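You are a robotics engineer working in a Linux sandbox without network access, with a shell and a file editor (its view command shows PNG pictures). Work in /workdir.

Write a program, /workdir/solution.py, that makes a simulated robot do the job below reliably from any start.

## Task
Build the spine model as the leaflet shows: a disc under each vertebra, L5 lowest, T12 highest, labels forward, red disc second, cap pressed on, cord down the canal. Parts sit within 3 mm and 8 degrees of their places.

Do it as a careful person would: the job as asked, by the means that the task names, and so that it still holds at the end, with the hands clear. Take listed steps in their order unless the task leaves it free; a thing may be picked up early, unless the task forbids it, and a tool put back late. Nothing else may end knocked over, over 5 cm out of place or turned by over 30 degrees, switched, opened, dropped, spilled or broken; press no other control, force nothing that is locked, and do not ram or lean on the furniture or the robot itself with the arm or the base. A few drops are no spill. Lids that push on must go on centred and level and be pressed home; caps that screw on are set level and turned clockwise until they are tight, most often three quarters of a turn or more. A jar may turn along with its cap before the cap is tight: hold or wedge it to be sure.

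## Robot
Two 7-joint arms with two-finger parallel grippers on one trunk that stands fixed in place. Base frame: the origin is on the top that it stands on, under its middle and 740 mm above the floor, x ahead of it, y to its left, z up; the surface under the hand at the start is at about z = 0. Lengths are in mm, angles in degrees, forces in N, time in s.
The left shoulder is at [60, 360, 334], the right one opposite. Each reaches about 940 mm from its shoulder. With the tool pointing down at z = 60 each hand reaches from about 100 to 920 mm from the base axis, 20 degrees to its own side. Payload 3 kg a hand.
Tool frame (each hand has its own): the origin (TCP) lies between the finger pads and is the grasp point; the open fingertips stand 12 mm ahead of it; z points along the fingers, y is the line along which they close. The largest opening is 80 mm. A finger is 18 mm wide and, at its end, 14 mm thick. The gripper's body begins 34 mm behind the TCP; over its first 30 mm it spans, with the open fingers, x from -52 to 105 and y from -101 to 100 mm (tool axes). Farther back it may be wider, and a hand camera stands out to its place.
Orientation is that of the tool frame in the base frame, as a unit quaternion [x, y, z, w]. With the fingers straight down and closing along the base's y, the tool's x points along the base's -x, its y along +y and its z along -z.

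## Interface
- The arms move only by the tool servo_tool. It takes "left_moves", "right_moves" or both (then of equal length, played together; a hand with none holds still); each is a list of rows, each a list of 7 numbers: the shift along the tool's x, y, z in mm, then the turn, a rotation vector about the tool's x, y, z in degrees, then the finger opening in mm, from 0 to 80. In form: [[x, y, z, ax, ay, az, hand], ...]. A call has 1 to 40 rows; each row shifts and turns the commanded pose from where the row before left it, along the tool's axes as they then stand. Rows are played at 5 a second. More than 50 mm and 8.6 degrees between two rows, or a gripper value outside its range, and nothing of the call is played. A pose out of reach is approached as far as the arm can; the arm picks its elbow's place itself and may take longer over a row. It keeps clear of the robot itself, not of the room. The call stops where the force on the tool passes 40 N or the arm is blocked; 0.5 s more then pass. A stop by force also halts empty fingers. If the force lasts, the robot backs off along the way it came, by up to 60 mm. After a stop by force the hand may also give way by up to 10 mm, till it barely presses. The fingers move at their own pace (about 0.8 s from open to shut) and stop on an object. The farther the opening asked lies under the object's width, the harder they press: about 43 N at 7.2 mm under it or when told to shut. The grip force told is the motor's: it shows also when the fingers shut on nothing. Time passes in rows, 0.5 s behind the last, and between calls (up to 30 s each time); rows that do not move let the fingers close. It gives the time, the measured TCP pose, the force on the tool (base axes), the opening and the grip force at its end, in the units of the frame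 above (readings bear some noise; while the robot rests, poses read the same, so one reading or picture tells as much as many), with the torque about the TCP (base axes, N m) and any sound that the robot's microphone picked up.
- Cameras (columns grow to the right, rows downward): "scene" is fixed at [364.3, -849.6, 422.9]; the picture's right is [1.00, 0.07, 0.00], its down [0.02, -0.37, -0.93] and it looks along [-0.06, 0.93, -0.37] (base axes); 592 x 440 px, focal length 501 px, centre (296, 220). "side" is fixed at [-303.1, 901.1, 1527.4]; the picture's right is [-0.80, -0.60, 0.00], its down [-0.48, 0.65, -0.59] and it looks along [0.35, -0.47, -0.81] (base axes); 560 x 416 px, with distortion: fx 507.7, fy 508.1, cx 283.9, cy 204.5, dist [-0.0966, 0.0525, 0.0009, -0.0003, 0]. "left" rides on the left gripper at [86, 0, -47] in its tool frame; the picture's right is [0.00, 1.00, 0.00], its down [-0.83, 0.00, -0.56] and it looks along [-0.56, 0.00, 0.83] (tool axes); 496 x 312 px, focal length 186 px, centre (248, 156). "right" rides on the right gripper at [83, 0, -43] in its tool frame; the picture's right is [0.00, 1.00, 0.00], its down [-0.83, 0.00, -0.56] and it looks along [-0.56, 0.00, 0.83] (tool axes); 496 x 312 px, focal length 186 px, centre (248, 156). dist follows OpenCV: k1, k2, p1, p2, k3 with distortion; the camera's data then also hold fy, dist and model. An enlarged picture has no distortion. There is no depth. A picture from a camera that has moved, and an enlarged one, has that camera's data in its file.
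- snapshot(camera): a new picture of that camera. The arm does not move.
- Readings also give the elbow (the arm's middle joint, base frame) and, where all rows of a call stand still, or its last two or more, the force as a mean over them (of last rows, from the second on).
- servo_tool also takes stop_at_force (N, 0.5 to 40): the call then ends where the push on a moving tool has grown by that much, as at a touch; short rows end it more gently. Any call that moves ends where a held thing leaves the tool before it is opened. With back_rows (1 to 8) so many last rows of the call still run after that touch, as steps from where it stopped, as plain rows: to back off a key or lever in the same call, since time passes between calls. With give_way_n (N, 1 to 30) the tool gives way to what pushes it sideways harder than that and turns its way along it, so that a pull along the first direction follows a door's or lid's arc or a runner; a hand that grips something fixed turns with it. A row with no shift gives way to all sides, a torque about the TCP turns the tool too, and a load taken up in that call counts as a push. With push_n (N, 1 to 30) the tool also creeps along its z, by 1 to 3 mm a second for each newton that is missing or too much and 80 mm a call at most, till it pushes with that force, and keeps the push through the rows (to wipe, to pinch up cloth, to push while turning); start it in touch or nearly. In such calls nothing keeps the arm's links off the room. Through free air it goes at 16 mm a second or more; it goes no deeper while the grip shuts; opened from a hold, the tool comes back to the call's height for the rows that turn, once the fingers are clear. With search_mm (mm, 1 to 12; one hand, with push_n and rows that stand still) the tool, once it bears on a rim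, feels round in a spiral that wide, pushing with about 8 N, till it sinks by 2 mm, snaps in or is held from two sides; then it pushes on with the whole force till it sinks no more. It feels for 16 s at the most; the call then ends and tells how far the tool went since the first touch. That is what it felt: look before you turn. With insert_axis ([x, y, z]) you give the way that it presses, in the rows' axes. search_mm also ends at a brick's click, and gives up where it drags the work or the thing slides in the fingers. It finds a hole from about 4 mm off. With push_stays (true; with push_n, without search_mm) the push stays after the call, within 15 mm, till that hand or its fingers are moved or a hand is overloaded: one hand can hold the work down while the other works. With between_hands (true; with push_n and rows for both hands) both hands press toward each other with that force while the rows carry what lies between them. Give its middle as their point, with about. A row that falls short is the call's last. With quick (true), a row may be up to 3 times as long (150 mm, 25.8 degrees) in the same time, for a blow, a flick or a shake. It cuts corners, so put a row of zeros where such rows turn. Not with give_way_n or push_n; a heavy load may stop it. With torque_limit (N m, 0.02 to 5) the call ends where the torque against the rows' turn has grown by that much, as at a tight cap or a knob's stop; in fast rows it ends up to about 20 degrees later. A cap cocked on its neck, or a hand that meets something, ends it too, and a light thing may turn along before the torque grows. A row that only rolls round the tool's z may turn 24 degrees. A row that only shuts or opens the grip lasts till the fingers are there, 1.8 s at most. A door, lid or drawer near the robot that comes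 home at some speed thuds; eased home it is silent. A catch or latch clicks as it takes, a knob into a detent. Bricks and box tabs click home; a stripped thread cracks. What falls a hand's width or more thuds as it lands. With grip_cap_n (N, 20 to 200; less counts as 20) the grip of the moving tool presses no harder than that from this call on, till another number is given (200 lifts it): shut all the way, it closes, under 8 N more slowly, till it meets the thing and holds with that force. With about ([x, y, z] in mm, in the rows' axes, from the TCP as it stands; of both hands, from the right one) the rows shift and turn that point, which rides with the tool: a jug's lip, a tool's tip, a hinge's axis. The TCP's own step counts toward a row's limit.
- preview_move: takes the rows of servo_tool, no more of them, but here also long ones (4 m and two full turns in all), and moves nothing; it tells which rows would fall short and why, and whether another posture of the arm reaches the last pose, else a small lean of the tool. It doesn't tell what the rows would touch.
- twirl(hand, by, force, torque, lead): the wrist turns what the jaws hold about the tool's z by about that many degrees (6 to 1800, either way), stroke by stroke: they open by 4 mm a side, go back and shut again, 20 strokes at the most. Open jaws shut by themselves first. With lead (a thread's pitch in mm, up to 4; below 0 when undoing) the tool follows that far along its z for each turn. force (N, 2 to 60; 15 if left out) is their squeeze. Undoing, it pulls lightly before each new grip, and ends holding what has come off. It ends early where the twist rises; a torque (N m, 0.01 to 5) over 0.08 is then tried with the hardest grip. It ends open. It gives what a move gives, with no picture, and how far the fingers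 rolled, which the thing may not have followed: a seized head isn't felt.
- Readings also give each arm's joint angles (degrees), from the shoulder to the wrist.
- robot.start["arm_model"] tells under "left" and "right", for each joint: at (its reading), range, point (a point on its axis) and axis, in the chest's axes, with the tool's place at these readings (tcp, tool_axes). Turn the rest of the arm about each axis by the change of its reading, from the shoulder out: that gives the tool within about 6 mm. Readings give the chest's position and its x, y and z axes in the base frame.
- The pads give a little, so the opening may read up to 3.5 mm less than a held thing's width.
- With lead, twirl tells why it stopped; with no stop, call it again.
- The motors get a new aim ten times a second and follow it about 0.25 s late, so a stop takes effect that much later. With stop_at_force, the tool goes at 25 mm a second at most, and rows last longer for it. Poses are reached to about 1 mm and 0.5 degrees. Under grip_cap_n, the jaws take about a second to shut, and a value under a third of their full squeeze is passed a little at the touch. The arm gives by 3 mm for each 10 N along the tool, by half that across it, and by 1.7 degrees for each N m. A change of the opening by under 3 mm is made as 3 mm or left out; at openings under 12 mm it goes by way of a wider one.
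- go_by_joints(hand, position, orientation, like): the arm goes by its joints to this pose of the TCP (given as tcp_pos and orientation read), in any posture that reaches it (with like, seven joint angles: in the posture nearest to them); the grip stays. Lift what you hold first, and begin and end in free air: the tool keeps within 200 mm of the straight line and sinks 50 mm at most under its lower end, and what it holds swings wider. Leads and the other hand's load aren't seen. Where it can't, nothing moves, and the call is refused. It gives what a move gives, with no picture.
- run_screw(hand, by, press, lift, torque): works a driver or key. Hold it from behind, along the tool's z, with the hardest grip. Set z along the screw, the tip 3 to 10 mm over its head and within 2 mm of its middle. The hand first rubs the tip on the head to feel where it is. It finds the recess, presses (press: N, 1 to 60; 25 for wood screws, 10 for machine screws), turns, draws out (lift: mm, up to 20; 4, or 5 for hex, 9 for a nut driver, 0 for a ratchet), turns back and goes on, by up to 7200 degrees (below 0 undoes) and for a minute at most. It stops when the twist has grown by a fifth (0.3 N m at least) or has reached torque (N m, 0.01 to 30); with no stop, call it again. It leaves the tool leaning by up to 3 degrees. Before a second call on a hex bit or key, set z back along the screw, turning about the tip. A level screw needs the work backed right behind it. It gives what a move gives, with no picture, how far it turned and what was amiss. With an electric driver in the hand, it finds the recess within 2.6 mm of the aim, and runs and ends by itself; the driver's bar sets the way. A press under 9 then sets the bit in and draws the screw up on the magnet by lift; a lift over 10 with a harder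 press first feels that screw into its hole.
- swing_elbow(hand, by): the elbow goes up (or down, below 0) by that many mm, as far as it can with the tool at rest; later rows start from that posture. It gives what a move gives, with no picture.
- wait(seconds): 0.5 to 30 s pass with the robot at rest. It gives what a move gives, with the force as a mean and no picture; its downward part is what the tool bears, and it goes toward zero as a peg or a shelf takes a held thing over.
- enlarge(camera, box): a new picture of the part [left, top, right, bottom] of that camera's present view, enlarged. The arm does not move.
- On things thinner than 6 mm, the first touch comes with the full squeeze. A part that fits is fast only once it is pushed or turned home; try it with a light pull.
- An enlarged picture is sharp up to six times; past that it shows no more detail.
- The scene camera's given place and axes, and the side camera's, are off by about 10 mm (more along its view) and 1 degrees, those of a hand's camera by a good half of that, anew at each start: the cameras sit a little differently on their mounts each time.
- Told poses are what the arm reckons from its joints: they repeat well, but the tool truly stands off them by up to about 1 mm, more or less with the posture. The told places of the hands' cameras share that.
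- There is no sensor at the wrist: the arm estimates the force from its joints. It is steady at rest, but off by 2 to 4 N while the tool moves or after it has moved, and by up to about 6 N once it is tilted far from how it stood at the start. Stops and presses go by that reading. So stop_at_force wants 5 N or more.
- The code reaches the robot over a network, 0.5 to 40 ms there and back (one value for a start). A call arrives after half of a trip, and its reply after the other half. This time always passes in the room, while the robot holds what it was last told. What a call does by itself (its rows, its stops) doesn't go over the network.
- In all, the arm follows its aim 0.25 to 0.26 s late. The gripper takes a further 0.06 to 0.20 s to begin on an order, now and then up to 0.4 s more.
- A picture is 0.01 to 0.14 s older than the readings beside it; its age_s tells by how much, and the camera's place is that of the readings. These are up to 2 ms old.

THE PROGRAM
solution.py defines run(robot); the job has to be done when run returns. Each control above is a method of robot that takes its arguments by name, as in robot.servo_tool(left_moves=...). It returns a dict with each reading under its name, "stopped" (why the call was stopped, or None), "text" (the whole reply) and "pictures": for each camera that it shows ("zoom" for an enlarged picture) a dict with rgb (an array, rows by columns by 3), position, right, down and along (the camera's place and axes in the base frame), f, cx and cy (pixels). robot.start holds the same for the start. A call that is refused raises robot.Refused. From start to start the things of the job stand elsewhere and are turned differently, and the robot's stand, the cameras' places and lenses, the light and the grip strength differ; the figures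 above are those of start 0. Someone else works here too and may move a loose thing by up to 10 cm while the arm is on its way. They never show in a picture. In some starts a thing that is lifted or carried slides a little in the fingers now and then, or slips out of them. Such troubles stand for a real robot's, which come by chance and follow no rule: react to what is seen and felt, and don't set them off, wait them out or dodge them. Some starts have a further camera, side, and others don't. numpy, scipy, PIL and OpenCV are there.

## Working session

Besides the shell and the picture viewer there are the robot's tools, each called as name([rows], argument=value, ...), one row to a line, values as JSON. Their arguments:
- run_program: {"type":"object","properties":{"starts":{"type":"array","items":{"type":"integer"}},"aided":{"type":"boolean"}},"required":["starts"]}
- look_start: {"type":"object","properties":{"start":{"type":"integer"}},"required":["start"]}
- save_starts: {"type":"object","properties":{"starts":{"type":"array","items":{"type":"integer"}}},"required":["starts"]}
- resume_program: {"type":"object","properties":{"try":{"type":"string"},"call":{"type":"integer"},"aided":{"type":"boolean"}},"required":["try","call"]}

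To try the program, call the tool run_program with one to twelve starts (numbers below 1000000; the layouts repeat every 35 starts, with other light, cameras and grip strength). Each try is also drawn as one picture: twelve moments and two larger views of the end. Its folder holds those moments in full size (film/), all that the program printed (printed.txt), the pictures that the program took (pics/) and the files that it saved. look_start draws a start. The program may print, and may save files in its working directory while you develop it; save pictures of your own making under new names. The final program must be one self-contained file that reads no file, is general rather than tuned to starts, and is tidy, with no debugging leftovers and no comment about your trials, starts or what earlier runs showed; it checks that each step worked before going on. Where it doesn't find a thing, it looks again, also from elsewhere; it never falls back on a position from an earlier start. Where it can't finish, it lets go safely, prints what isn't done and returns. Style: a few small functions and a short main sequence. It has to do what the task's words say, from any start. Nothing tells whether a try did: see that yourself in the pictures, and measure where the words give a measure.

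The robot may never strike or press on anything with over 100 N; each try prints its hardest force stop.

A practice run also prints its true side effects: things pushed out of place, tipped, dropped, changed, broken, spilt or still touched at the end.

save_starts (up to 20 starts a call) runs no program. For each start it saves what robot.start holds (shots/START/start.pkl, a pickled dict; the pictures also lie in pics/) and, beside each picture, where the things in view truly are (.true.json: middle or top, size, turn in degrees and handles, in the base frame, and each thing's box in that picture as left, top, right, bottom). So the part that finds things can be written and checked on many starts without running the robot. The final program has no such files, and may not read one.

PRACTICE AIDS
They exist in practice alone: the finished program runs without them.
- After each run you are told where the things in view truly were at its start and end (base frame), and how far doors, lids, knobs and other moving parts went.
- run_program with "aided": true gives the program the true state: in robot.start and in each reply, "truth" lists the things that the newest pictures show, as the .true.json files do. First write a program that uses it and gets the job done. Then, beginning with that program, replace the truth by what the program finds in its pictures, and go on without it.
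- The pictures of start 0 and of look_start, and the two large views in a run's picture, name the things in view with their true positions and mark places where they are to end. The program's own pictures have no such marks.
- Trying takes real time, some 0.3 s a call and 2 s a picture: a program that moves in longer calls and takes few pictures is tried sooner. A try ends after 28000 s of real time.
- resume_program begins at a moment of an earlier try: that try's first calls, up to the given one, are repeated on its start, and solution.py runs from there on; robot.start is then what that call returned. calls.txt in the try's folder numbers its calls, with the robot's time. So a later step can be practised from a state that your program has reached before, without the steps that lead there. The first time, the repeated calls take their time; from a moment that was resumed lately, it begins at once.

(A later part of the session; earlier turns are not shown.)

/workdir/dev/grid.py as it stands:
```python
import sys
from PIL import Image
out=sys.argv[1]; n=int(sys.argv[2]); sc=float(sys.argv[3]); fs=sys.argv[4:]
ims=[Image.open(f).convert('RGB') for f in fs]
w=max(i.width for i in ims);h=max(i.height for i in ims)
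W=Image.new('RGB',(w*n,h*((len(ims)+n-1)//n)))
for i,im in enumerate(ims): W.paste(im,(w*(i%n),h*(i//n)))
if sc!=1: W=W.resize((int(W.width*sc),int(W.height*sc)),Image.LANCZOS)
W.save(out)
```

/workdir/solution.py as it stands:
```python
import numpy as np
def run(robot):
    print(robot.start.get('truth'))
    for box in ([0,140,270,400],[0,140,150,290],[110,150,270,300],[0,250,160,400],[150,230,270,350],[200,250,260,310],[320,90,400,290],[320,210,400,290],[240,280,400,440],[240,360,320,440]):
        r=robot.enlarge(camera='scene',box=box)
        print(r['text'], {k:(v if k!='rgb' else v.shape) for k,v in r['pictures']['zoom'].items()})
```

View /workdir/pics/a.png

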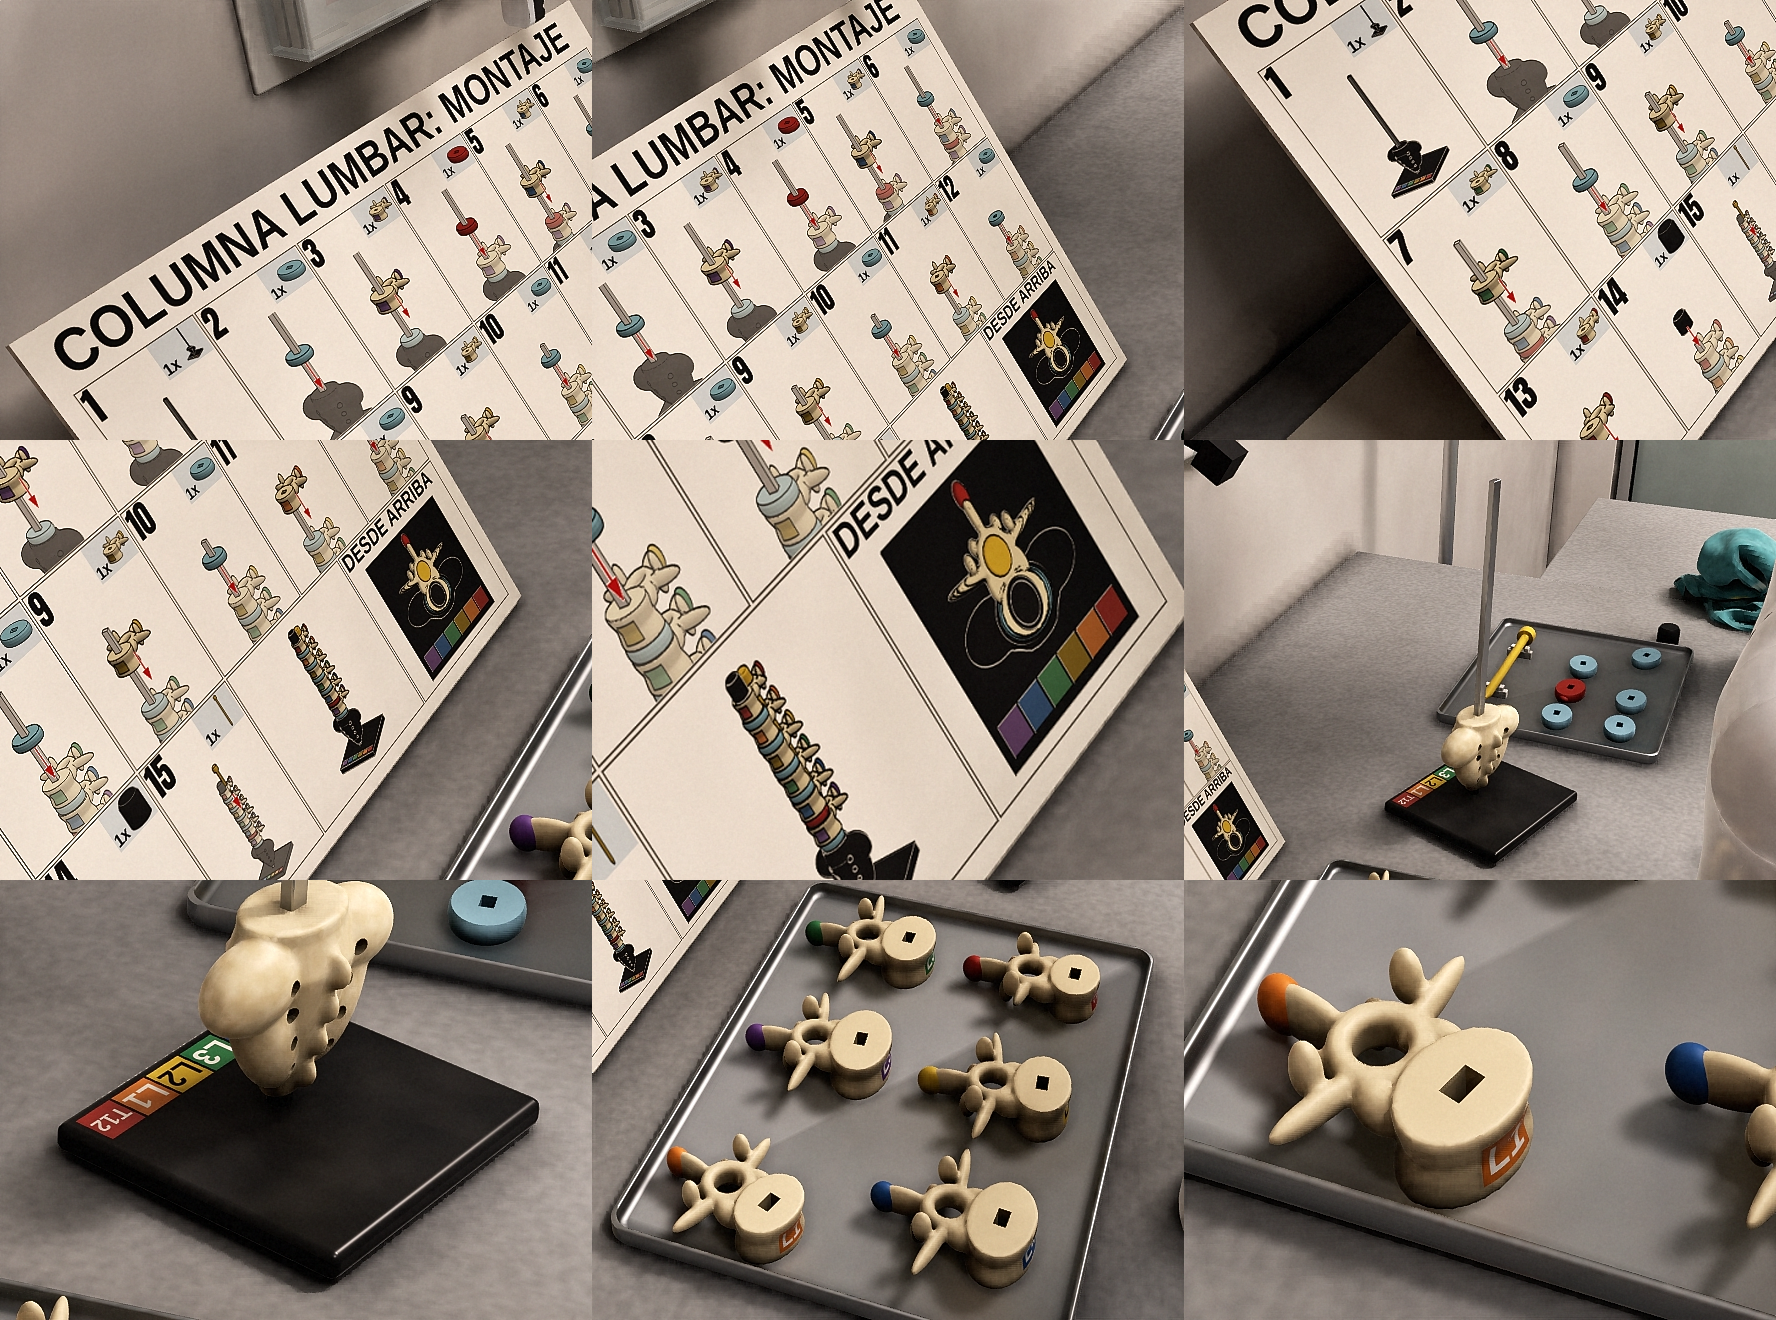

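View /workdir/runs/004_start11/film.png

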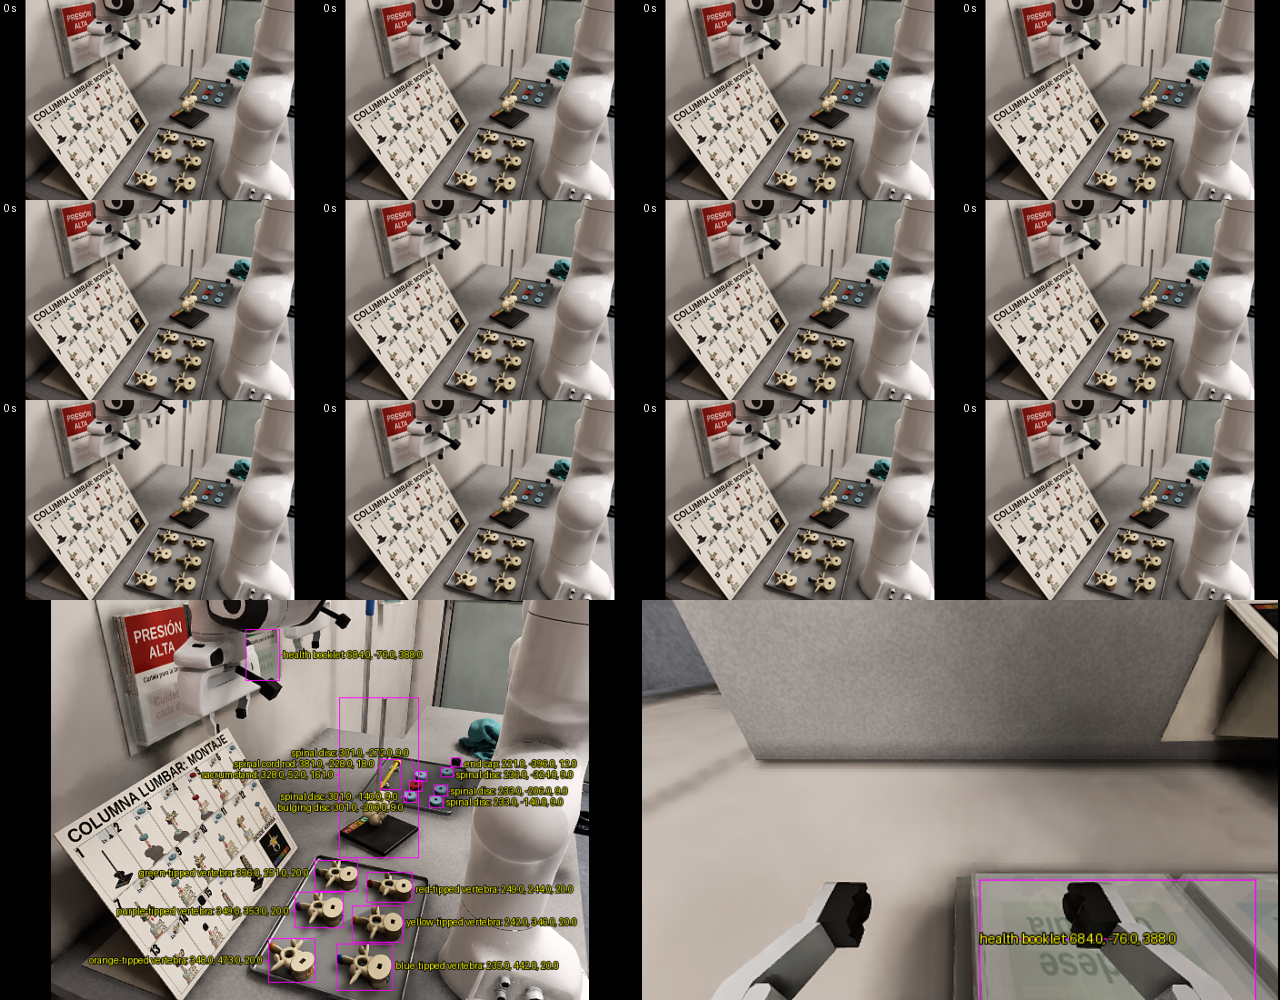

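```bash
cd /workdir; cat > dev/lib0.py <<'E'
import numpy as np, time, pickle
from scipy.spatial.transform import Rotation as Rot
def Rz(a): return Rot.from_euler('z',a,degrees=True).as_matrix()
def Ry(a): return Rot.from_euler('y',a,degrees=True).as_matrix()
def Rx(a): return Rot.from_euler('x',a,degrees=True).as_matrix()
DOWN=np.diag([-1.,1,-1])
def ori(yaw,tilt=0): return Rz(yaw)@Ry(tilt)@DOWN
class Arm:
    def __init__(s,robot,h):
        s.r=robot;s.h=h;s.upd(robot.start);s.g=80 if s.w>78 else s.w
    def upd(s,r):
        s.last=r;s.p=np.array(r[s.h+'_tcp_pos']);s.R=Rot.from_quat(r[s.h+'_orientation']).as_matrix();s.w=r[s.h+'_grip_width'];s.q=r[s.h+'_joint angles'];s.F=r[s.h+'_ft_force']
    def rows(s,p,R,step=40,astep=8):
        p=np.array(p,float);rv=Rot.from_matrix(s.R.T@R).as_rotvec(degrees=True)
        n=max(1,int(np.ceil(max(np.linalg.norm(p-s.p)/step,np.linalg.norm(rv)/astep))))
        out=[];C=s.R
        for i in range(n):
            out.append([*map(float,C.T@(p-s.p)/n),*map(float,rv/n),s.g]);C=C@Rot.from_rotvec(rv/n,degrees=True).as_matrix()
        return out
    def play(s,rows,**k):
        t=time.time();r=s.r.servo_tool(**{s.h+'_moves':rows},**k);s.upd(r)
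        print(s.h,'t',r['t'],'p',s.p,'q',s.q,'F',s.F,'w',s.w,r['stopped'],'%.1fs'%(time.time()-t));return r
    def go(s,p,R=None,step=40,**k):
        return s.play(s.rows(p,s.R if R is None else R,step),**k)
    def grip(s,g,**k):
        s.g=g;return s.play([[0,0,0,0,0,0,g]],**k)
    def prev(s,p,R):
        rv=Rot.from_matrix(s.R.T@R).as_rotvec(degrees=True)
        return s.r.preview_move(**{s.h+'_moves':[[*map(float,s.R.T@(np.array(p)-s.p)),*map(float,rv),s.g]]})
    def joints(s,p,R,like=None):
        k={} if like is None else {'like':[float(v) for v in like]}
        t=time.time();r=s.r.go_by_joints(hand=s.h,position=[float(v) for v in p],orientation=[float(v) for v in Rot.from_matrix(R).as_quat()],**k);s.upd(r)
        print(s.h,'J t',r['t'],'p',s.p,'q',s.q,r['stopped'],'%.1fs'%(time.time()-t));return r
def proj(c,P):
    d=np.asarray(P,float)-c['position'];z=d@c['along']
    return np.stack([c['cx']+c['f']*(d@c['right'])/z,c['cy']+c['f']*(d@c['down'])/z],-1)
def zoom(robot,cam,c,P,k=6):
    u,v=proj(c,P);h,w=c['rgb'].shape[:2];a,b=w/k/2,h/k/2
    u=np.clip(u,a,w-a);v=np.clip(v,b,h-b)
    return robot.enlarge(camera=cam,box=[float(u-a),float(v-b),float(u+a),float(v+b)])
def thing(r,n): return [t for t in r['truth'] if n in t['name']]
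E
cat dev/lib0.py > solution.py; cat >> solution.py <<'E'
def run(robot):
    L=Arm(robot,'left');R=Arm(robot,'right')
    r=R.go([380,-230,150],ori(0,30))
    print(r.keys(), list(r['pictures'])); print(r['text'])
    t=time.time();r=robot.snapshot(camera='right');print(r.keys(),r['text'],time.time()-t);c=r['pictures']['right']
    for P in ([301,-206,14],[231,-391,20],[381,-300,18],[381,-160,18]):
        t=time.time();r=zoom(robot,'right',c,P,4);print(r['text'],time.time()-t,r['pictures']['zoom']['rgb'].shape)
    L.go([400,360,250],ori(0,30))
    c=robot.snapshot(camera='left')['pictures']['left']
    for p in ([220,360,25],[330,360,25]):
        for tl in (0,15,30):
            r=L.prev(p,ori(0,tl));print(p,tl,r['text'],{k:v for k,v in r.items() if k not in('text','truth')})
    L.go([400,360,400],ori(0,30))
    L.go([310,68,370],ori(0,30))
    c=robot.snapshot(camera='left')['pictures']['left']
    zoom(robot,'left',c,[300,60,321],3)
    zoom(robot,'left',c,[296,68,10],3)
    zoom(robot,'scene',robot.start['pictures']['scene'],[300,60,321],6)
    zoom(robot,'scene',robot.start['pictures']['scene'],[320,60,400],2.5)
    robot.snapshot(camera='scene')
E
```

```text
(no output)
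```

run_program(starts=[0], aided=true)

```text
start 0: the program ran to its end; ended at 7 s after 22 calls; force stops 0; side effects: none; picture: runs/005_start0/film.png
truly, at the start (base frame, mm): sacrum stand middle [296.0, 68.0, 161.0], turned 27.0 degrees; spinal disc middle [233.0, -272.0, 9.0], turned -81.0 degrees; purple-tipped vertebra middle [357.0, 361.0, 20.0], turned -85.0 degrees; bulging disc middle [301.0, -206.0, 9.0], turned -96.0 degrees; blue-tipped vertebra middle [251.0, 458.0, 20.0], turned -94.0 degrees; spinal disc middle [233.0, -140.0, 9.0], turned -86.0 degrees; green-tipped vertebra middle [357.0, 259.0, 20.0], turned -90.0 degrees; spinal disc middle [301.0, -272.0, 9.0], turned -81.0 degrees; yellow-tipped vertebra middle [250.0, 362.0, 20.0], turned -85.0 degrees; spinal disc middle [233.0, -206.0, 9.0], turned -96.0 degrees; orange-tipped vertebra middle [359.0, 457.0, 20.0], turned -94.0 degrees; spinal disc middle [301.0, -140.0, 9.0], turned -86.0 degrees; red-tipped vertebra middle [250.0, 260.0, 20.0], turned -90.0 degrees; spinal cord rod middle [381.0, -228.0, 18.0], turned 180.0 degrees; end cap middle [231.0, -391.0, 12.0], turned -87.0 degrees; health booklet middle [684.0, 274.0, 388.0], turned -90.0 degrees
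truly, at the end (base frame, mm): sacrum stand middle [296.0, 68.0, 161.0], turned 27.0 degrees; spinal disc middle [233.0, -272.0, 9.0], turned -81.0 degrees; purple-tipped vertebra middle [357.0, 361.0, 20.0], turned -85.0 degrees; bulging disc middle [301.0, -206.0, 9.0], turned -96.0 degrees; blue-tipped vertebra middle [251.0, 458.0, 20.0], turned -94.0 degrees; spinal disc middle [233.0, -140.0, 9.0], turned -86.0 degrees; green-tipped vertebra middle [357.0, 259.0, 20.0], turned -90.0 degrees; spinal disc middle [301.0, -272.0, 9.0], turned -81.0 degrees; yellow-tipped vertebra middle [250.0, 362.0, 20.0], turned -85.0 degrees; spinal disc middle [233.0, -206.0, 9.0], turned -96.0 degrees; orange-tipped vertebra middle [359.0, 457.0, 20.0], turned -94.0 degrees; spinal disc middle [301.0, -140.0, 9.0], turned -86.0 degrees; red-tipped vertebra middle [250.0, 260.0, 20.0], turned -90.0 degrees; spinal cord rod middle [381.0, -228.0, 18.0], turned 180.0 degrees; end cap middle [231.0, -391.0, 12.0], turned -87.0 degrees; disc tray middle [305.0, -230.0, 9.0], turned -90.0 degrees
ctures']) taken 0.4672250747680664
4.00 times; it has an f, cx and cy of its own 0.27446794509887695 (312, 496, 3)
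4.00 times; it has an f, cx and cy of its own 0.3017587661743164 (312, 496, 3)
4.00 times; it has an f, cx and cy of its own 0.23730897903442383 (312, 496, 3)
4.00 times; it has an f, cx and cy of its own 0.31636548042297363 (312, 496, 3)
left t 3.5 p [399.6 360.3 249.6] q [-2.2, -10.8, 2.1, 141.3, 0.4, 79.5, -0.5] F [0.7, 0.7, 2.7] w 79.9 None 1.3s
[220, 360, 25] 0 left hand would fall short: row 1 (row 1: joint 4 at its end (1 is at the shoulder); short by 105.0 mm and 11.0 degrees; no clear posture reaches the last pose from here) {'stopped': None, 'left hand would fall short': 'row 1 (row 1: joint 4 at its end (1 is at the shoulder); short by 105.0 mm and 11.0 degrees; no clear posture reaches the last pose from here)', 'pictures': {}}
[220, 360, 25] 15 left hand would fall short: row 1 (row 1: the arm would meet the robot's body; short by 46.0 mm and 2.0 degrees; no clear posture reaches the last pose from here; it does with the tool turned by [-20.0, 21.0, 5.0] degrees about the base axes) {'stopped': None, 'left hand would fall short': "row 1 (row 1: the arm would meet the robot's body; short by 46.0 mm and 2.0 degrees; no clear posture reaches the last pose from here; it does with the tool turned by [-20.0, 21.0, 5.0] degrees about the base axes)", 'pictures': {}}
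[220, 360, 25] 30 left hand would fall short: row 1 (row 1: joint 4 at its end (1 is at the shoulder); short by 20.0 mm and 0.0 degrees; no clear posture reaches the last pose from here; it does with the tool turned by [-13.0, 0.0, 7.0] degrees about the base axes) {'stopped': None, 'left hand would fall short': 'row 1 (row 1: joint 4 at its end (1 is at the shoulder); short by 20.0 mm and 0.0 degrees; no clear posture reaches the last pose from here; it does with the tool turned by [-13.0, 0.0, 7.0] degrees about the base axes)', 'pictures': {}}
[330, 360, 25] 0 every row is in reach {'stopped': None, 'every row is in reach': '', 'pictures': {}}
[330, 360, 25] 15 every row is in reach {'stopped': None, 'every row is in reach': '', 'pictures': {}}
[330, 360, 25] 30 every row is in reach {'stopped': None, 'every row is in reach': '', 'pictures': {}}
left t 5.0 p [399.7 359.4 400.4] q [-2.1, -19.0, 2.0, 126.4, 0.2, 102.4, -0.4] F [1.8, -0.4, 1.2] w 79.9 None 1.2s
left t 7.3 p [309.7  67.7 370.5] q [12.9, -17.4, 24.0, 128.5, 23.5, 93.5, 30.2] F [-0.4, 1.1, 1.6] w 79.9 None 1.9s
```

```bash
cd /workdir; head -c 2000 runs/005_start0/printed.txt; ls runs/005_start0/pics/*.png; python3 dev/grid.py pics/a.png 3 1 $(ls runs/005_start0/pics/*.png | tail -12)
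```

```text
right t 1.8 p [ 379.8 -230.2  150.5] q [14.7, 0.8, 3.1, 145.9, 10.2, 62.5, 11.0] F [2.0, -1.7, 5.0] w 79.9 None 1.3s
dict_keys(['stopped', 'text', 't', 'left_tcp_pos', 'left_orientation', 'left_ft_force', 'left_wrist_torque', 'left_grip_width', 'left_grip_force', 'left_joint angles', 'left_elbow', 'right_tcp_pos', 'right_orientation', 'right_ft_force', 'right_wrist_torque', 'right_grip_width', 'right_grip_force', 'right_joint angles', 'right_elbow', "right joints allow a turn about the tool's z of", 'chest position', 'chest axes', 'truth', 'pictures']) []
t: 1.8
left_tcp_pos: [575.7, 385.9, 368.7]
left_orientation: [0.0, 1.0, 0.0, 0.0]
left_ft_force: [-0.1, 0.3, -0.1]
left_wrist_torque: [-0.03, -0.03, 0.0]
left_grip_width: 79.9
left_grip_force: 0.1
left_joint angles: [-3.6, -6.8, 0.7, 121.0, 0.1, 65.9, -3.0]
left_elbow: [104.1, 362.2, 657.9]
right_tcp_pos: [379.8, -230.2, 150.5]
right_orientation: [0.002, 0.966, 0.001, -0.26]
right_ft_force: [2.0, -1.7, 5.0]
right_wrist_torque: [0.16, 0.09, -0.01]
right_grip_width: 79.9
right_grip_force: 0.0
right_joint angles: [14.7, 0.8, 3.1, 145.9, 10.2, 62.5, 11.0]
right_elbow: [143.1, -334.0, 649.0]
right joints allow a turn about the tool's z of: [100.0, -220.0]
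chest position: [0.0, 0.0, 334.1]
chest axes: [[1.0, 0.0, 0.0], [0.0, 1.0, 0.0], [0.0, 0.0, 1.0]]
dict_keys(['stopped', 'text', 'taken', 'truth', 'pictures']) taken 0.4672250747680664
4.00 times; it has an f, cx and cy of its own 0.27446794509887695 (312, 496, 3)
4.00 times; it has an f, cx and cy of its own 0.3017587661743164 (312, 496, 3)
4.00 times; it has an f, cx and cy of its own 0.23730897903442383 (312, 496, 3)
4.00 times; it has an f, cx and cy of its own 0.31636548042297363 (312, 496, 3)
left t 3.5 p [399.6 360.3 249.6] q [-2.2, -10.8, 2.1, 141.3, 0.4, 79.5, -0.5] F [0.7, 0.7, 2.7] w 79.9 None 1.3s
[220, 360, 25] 0 left hand would fall short: row 1 (row 1: joint 4 at its end (1 is at the shoulder); short by 105.0 mm and 11.0 degrees; no clear posture reaches runs/005_start0/pics/000_left.png
runs/005_start0/pics/000_right.png
runs/005_start0/pics/000_scene.png
runs/005_start0/pics/000_side.png
runs/005_start0/pics/002_right.png
runs/005_start0/pics/003_zoom.png
runs/005_start0/pics/004_zoom.png
runs/005_start0/pics/005_zoom.png
runs/005_start0/pics/006_zoom.png
runs/005_start0/pics/008_left.png
runs/005_start0/pics/018_left.png
runs/005_start0/pics/019_zoom.png
runs/005_start0/pics/020_zoom.png
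runs/005_start0/pics/021_zoom.png
runs/005_start0/pics/022_zoom.png
runs/005_start0/pics/023_scene.png
```

View /workdir/pics/a.png

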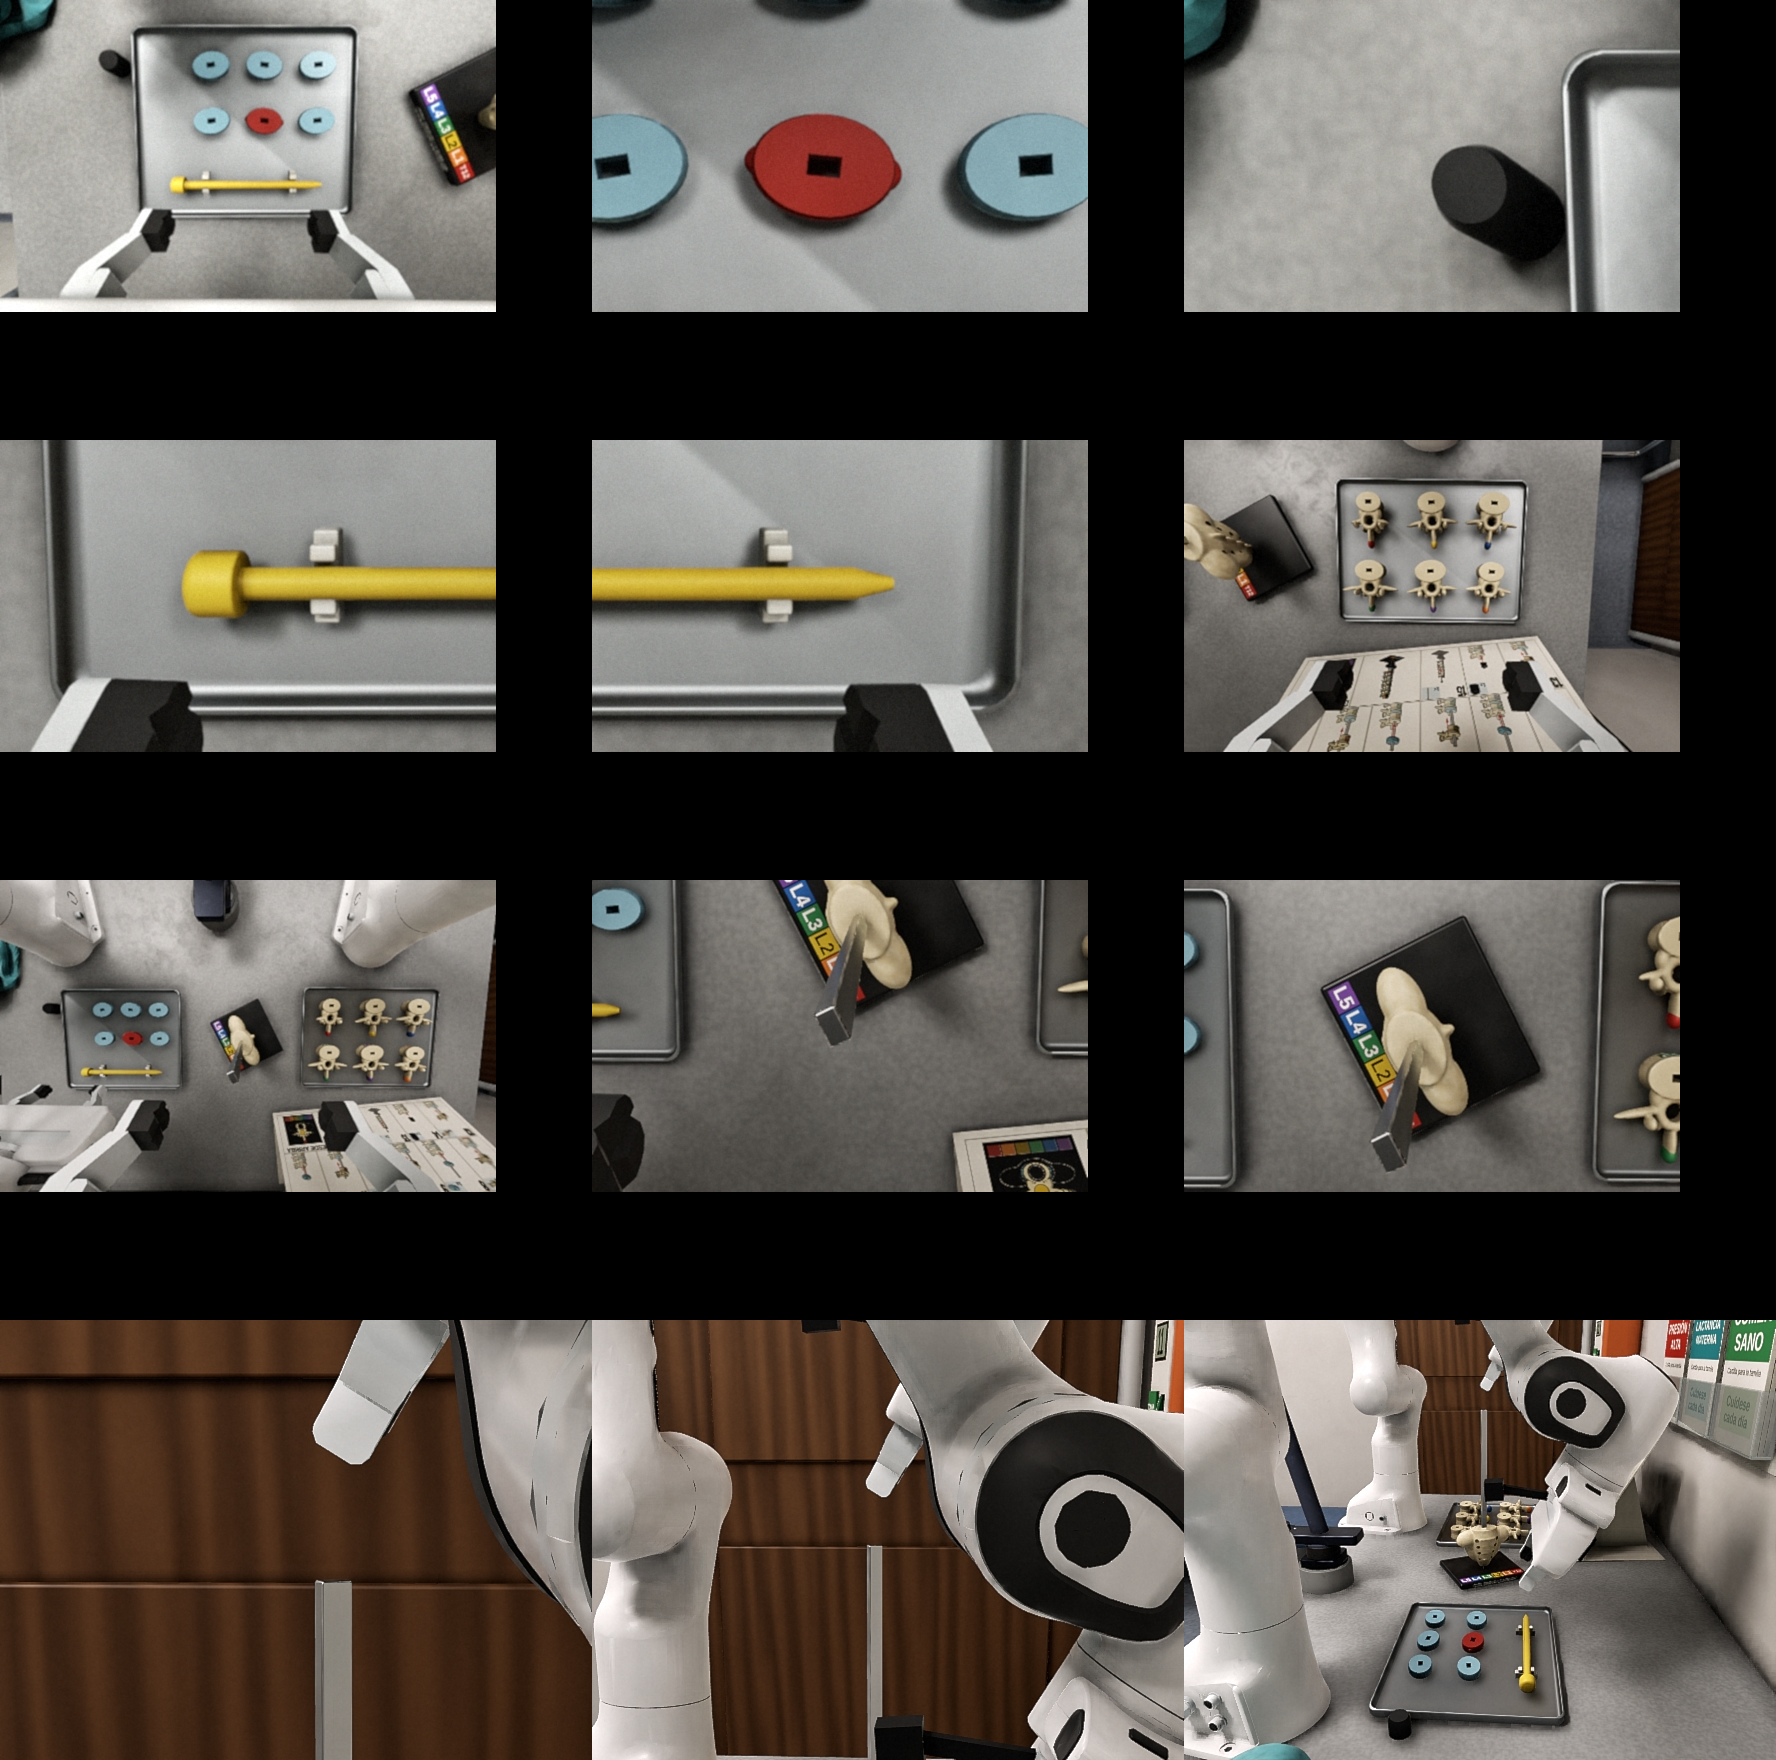

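```bash
cd /workdir; cat dev/lib0.py > solution.py; cat >> solution.py <<'E'
def run(robot):
    L=Arm(robot,'left');R=Arm(robot,'right');S=robot.start['pictures']['scene']
    R.go([364,-250,300],ori(0,0))
    zoom(robot,'scene',S,[350,-250,370],2.2)
    zoom(robot,'scene',S,[364,-250,320],6)
    robot.enlarge(camera='right',box=[40,170,260,312])
    R.go([364,-250,300],ori(90,0))
    zoom(robot,'scene',S,[364,-250,370],2.2)
    zoom(robot,'scene',S,[394,-250,320],5)
    R.grip(0)
    zoom(robot,'scene',S,[364,-250,370],2.2)
    robot.enlarge(camera='right',box=[138,170,358,312])
    R.grip(40)
    zoom(robot,'scene',S,[364,-250,320],5)
    robot.enlarge(camera='right',box=[138,170,358,312])
E
```

```text
(no output)
```

run_program(starts=[0])

```text
start 0: the program ran to its end; ended at 7 s after 13 calls; force stops 0; side effects: none; picture: runs/006_start0/film.png
truly, at the start (base frame, mm): sacrum stand middle [296.0, 68.0, 161.0], turned 27.0 degrees; spinal disc middle [233.0, -272.0, 9.0], turned -81.0 degrees; purple-tipped vertebra middle [357.0, 361.0, 20.0], turned -85.0 degrees; bulging disc middle [301.0, -206.0, 9.0], turned -96.0 degrees; blue-tipped vertebra middle [251.0, 458.0, 20.0], turned -94.0 degrees; spinal disc middle [233.0, -140.0, 9.0], turned -86.0 degrees; green-tipped vertebra middle [357.0, 259.0, 20.0], turned -90.0 degrees; spinal disc middle [301.0, -272.0, 9.0], turned -81.0 degrees; yellow-tipped vertebra middle [250.0, 362.0, 20.0], turned -85.0 degrees; spinal disc middle [233.0, -206.0, 9.0], turned -96.0 degrees; orange-tipped vertebra middle [359.0, 457.0, 20.0], turned -94.0 degrees; spinal disc middle [301.0, -140.0, 9.0], turned -86.0 degrees; red-tipped vertebra middle [250.0, 260.0, 20.0], turned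 -90.0 degrees; spinal cord rod middle [381.0, -228.0, 18.0], turned 180.0 degrees; end cap middle [231.0, -391.0, 12.0], turned -87.0 degrees; health booklet middle [684.0, 274.0, 388.0], turned -90.0 degrees
truly, at the end (base frame, mm): sacrum stand middle [296.0, 68.0, 161.0], turned 27.0 degrees; spinal disc middle [233.0, -272.0, 9.0], turned -81.0 degrees; purple-tipped vertebra middle [357.0, 361.0, 20.0], turned -85.0 degrees; bulging disc middle [301.0, -206.0, 9.0], turned -96.0 degrees; blue-tipped vertebra middle [251.0, 458.0, 20.0], turned -94.0 degrees; spinal disc middle [233.0, -140.0, 9.0], turned -86.0 degrees; green-tipped vertebra middle [357.0, 259.0, 20.0], turned -90.0 degrees; spinal disc middle [301.0, -272.0, 9.0], turned -81.0 degrees; yellow-tipped vertebra middle [250.0, 362.0, 20.0], turned -85.0 degrees; spinal disc middle [233.0, -206.0, 9.0], turned -96.0 degrees; orange-tipped vertebra middle [359.0, 457.0, 20.0], turned -94.0 degrees; spinal disc middle [301.0, -140.0, 9.0], turned -86.0 degrees; red-tipped vertebra middle [250.0, 260.0, 20.0], turned -90.0 degrees; spinal cord rod middle [381.0, -228.0, 18.0], turned 180.0 degrees; end cap middle [231.0, -391.0, 12.0], turned -87.0 degrees; health booklet middle [684.0, 274.0, 388.0], turned -90.0 degrees
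right t 1.5 p [ 363.9 -250.5  300.2] q [15.9, -39.9, 3.9, 160.2, 2.8, 59.4, 17.3] F [-0.1, -1.8, 1.8] w 79.9 None 1.2s
right t 4.5 p [ 364.1 -250.   300.1] q [34.3, -40.6, -14.2, 159.7, -10.7, 60.6, -61.2] F [2.3, -0.9, -0.4] w 79.9 None 2.2s
right t 5.8 p [ 364.1 -250.   300. ] q [34.4, -40.4, -14.2, 159.6, -10.6, 60.7, -61.3] F [2.0, -0.1, -0.6] w 0.0 None 1.0s
right t 7.0 p [ 364.1 -250.   299.9] q [34.4, -40.4, -14.2, 159.6, -10.6, 60.7, -61.3] F [2.2, -0.1, -0.6] w 40.0 None 0.8s
```

```bash
cd /workdir; python3 dev/grid.py pics/a.png 3 1 $(ls runs/006_start0/pics/*zoom.png)
```

```text
(no output)
```

View /workdir/pics/a.png

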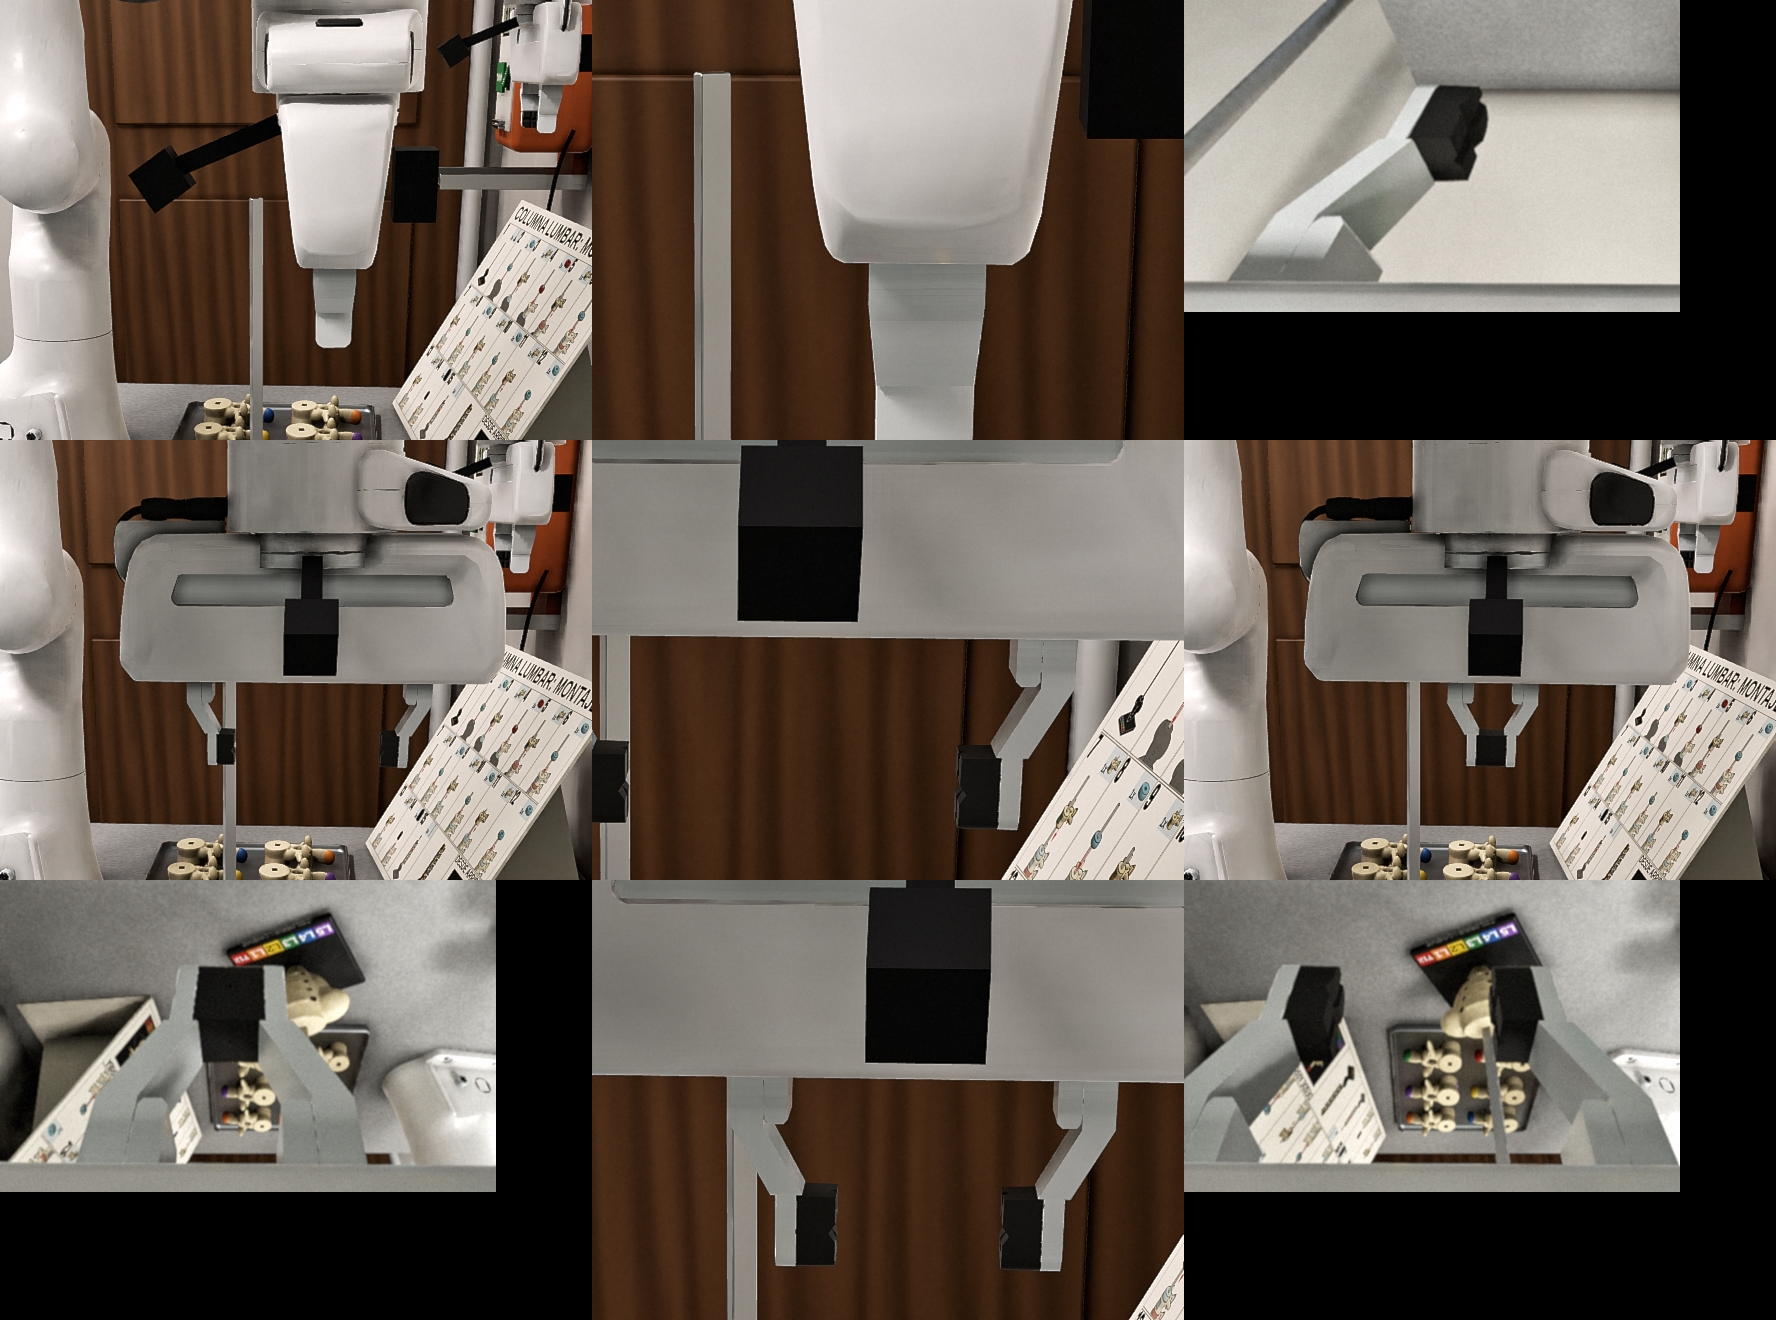

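```bash
cd /workdir; cat > dev/pic.py <<'E'
import json,numpy as np,cv2
from PIL import Image
def load(f):
    c={k:(np.array(v,float) if isinstance(v,list) else v) for k,v in json.load(open(f.replace('.png','.json'))).items()}
    c['rgb']=np.array(Image.open(f).convert('RGB'));return c
def proj(c,P):
    d=np.asarray(P,float)-c['position'];z=d@c['along']
    return np.stack([c['cx']+c['f']*(d@c['right'])/z,c['cy']+c['f']*(d@c['down'])/z],-1)
def rect(c,O,U,V,half,res,grid=10):
    n=int(2*half/res);g=(np.arange(n)+.5)*res-half
    P=np.array(O,float)+g[None,:,None]*np.array(U,float)+g[:,None,None]*np.array(V,float)
    uv=(proj(c,P)-.5).astype(np.float32)
    im=cv2.remap(c['rgb'],uv[...,0],uv[...,1],cv2.INTER_CUBIC)
    if grid:
        o=im.copy()
        for v in np.arange(-(half//grid)*grid,half,grid):
            k=int((v+half)/res);col=(255,0,255) if abs(v)<1e-6 else (0,255,0)
            cv2.line(o,(k,0),(k,n),col);cv2.line(o,(0,k),(n,k),col)
        im=cv2.addWeighted(im,.7,o,.3,0)
    return im
def sheet(ims,n,out='pics/a.png'):
    ims=[np.dstack([i]*3) if i.ndim==2 else i for i in ims]
    w=max(i.shape[1] for i in ims);h=max(i.shape[0] for i in ims)
    W=np.zeros((h*((len(ims)+n-1)//n),w*n,3),np.uint8)
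    for k,i in enumerate(ims): W[h*(k//n):h*(k//n)+i.shape[0],w*(k%n):w*(k%n)+i.shape[1]]=i
    Image.fromarray(W).save(out)
def uv(y):
    a=np.radians(y);return np.array([np.cos(a),np.sin(a),0]),np.array([np.sin(a),-np.cos(a),0])
E
cat > dev/t.py <<'E'
from pic import *
r='runs/005_start0/pics/'
import glob
z=sorted(glob.glob('runs/006_start0/pics/*zoom.png'))
ims=[rect(load(r+'003_zoom.png'),[301,-206,14],*uv(-96),30,.12,5),
rect(load(r+'019_zoom.png'),[305,55,321],*uv(27),15,.06,2),
rect(load(r+'020_zoom.png'),[296,68,12],*uv(27),100,.4,10),
rect(load('runs/004_start11/pics/010_zoom.png'),[348,473,30],*uv(-104),75,.3,10),
rect(load(z[0]),[364,-250,370],[1,0,0],[0,0,-1],125,.5,10),
rect(load('runs/004_start11/pics/007_zoom.png'),[340,47,160],[.97,.25,0],[0,0,-1],200,.8,20)]
sheet(ims,3)
E
PYTHONPATH=dev python3 dev/t.py
```

```text
Traceback (most recent call last):
  File "/workdir/dev/t.py", line 1, in <module>
    from pic import *
  File "/workdir/dev/pic.py", line 1, in <module>
    import json,numpy as np,cv2
ModuleNotFoundError: No module named 'cv2'
```

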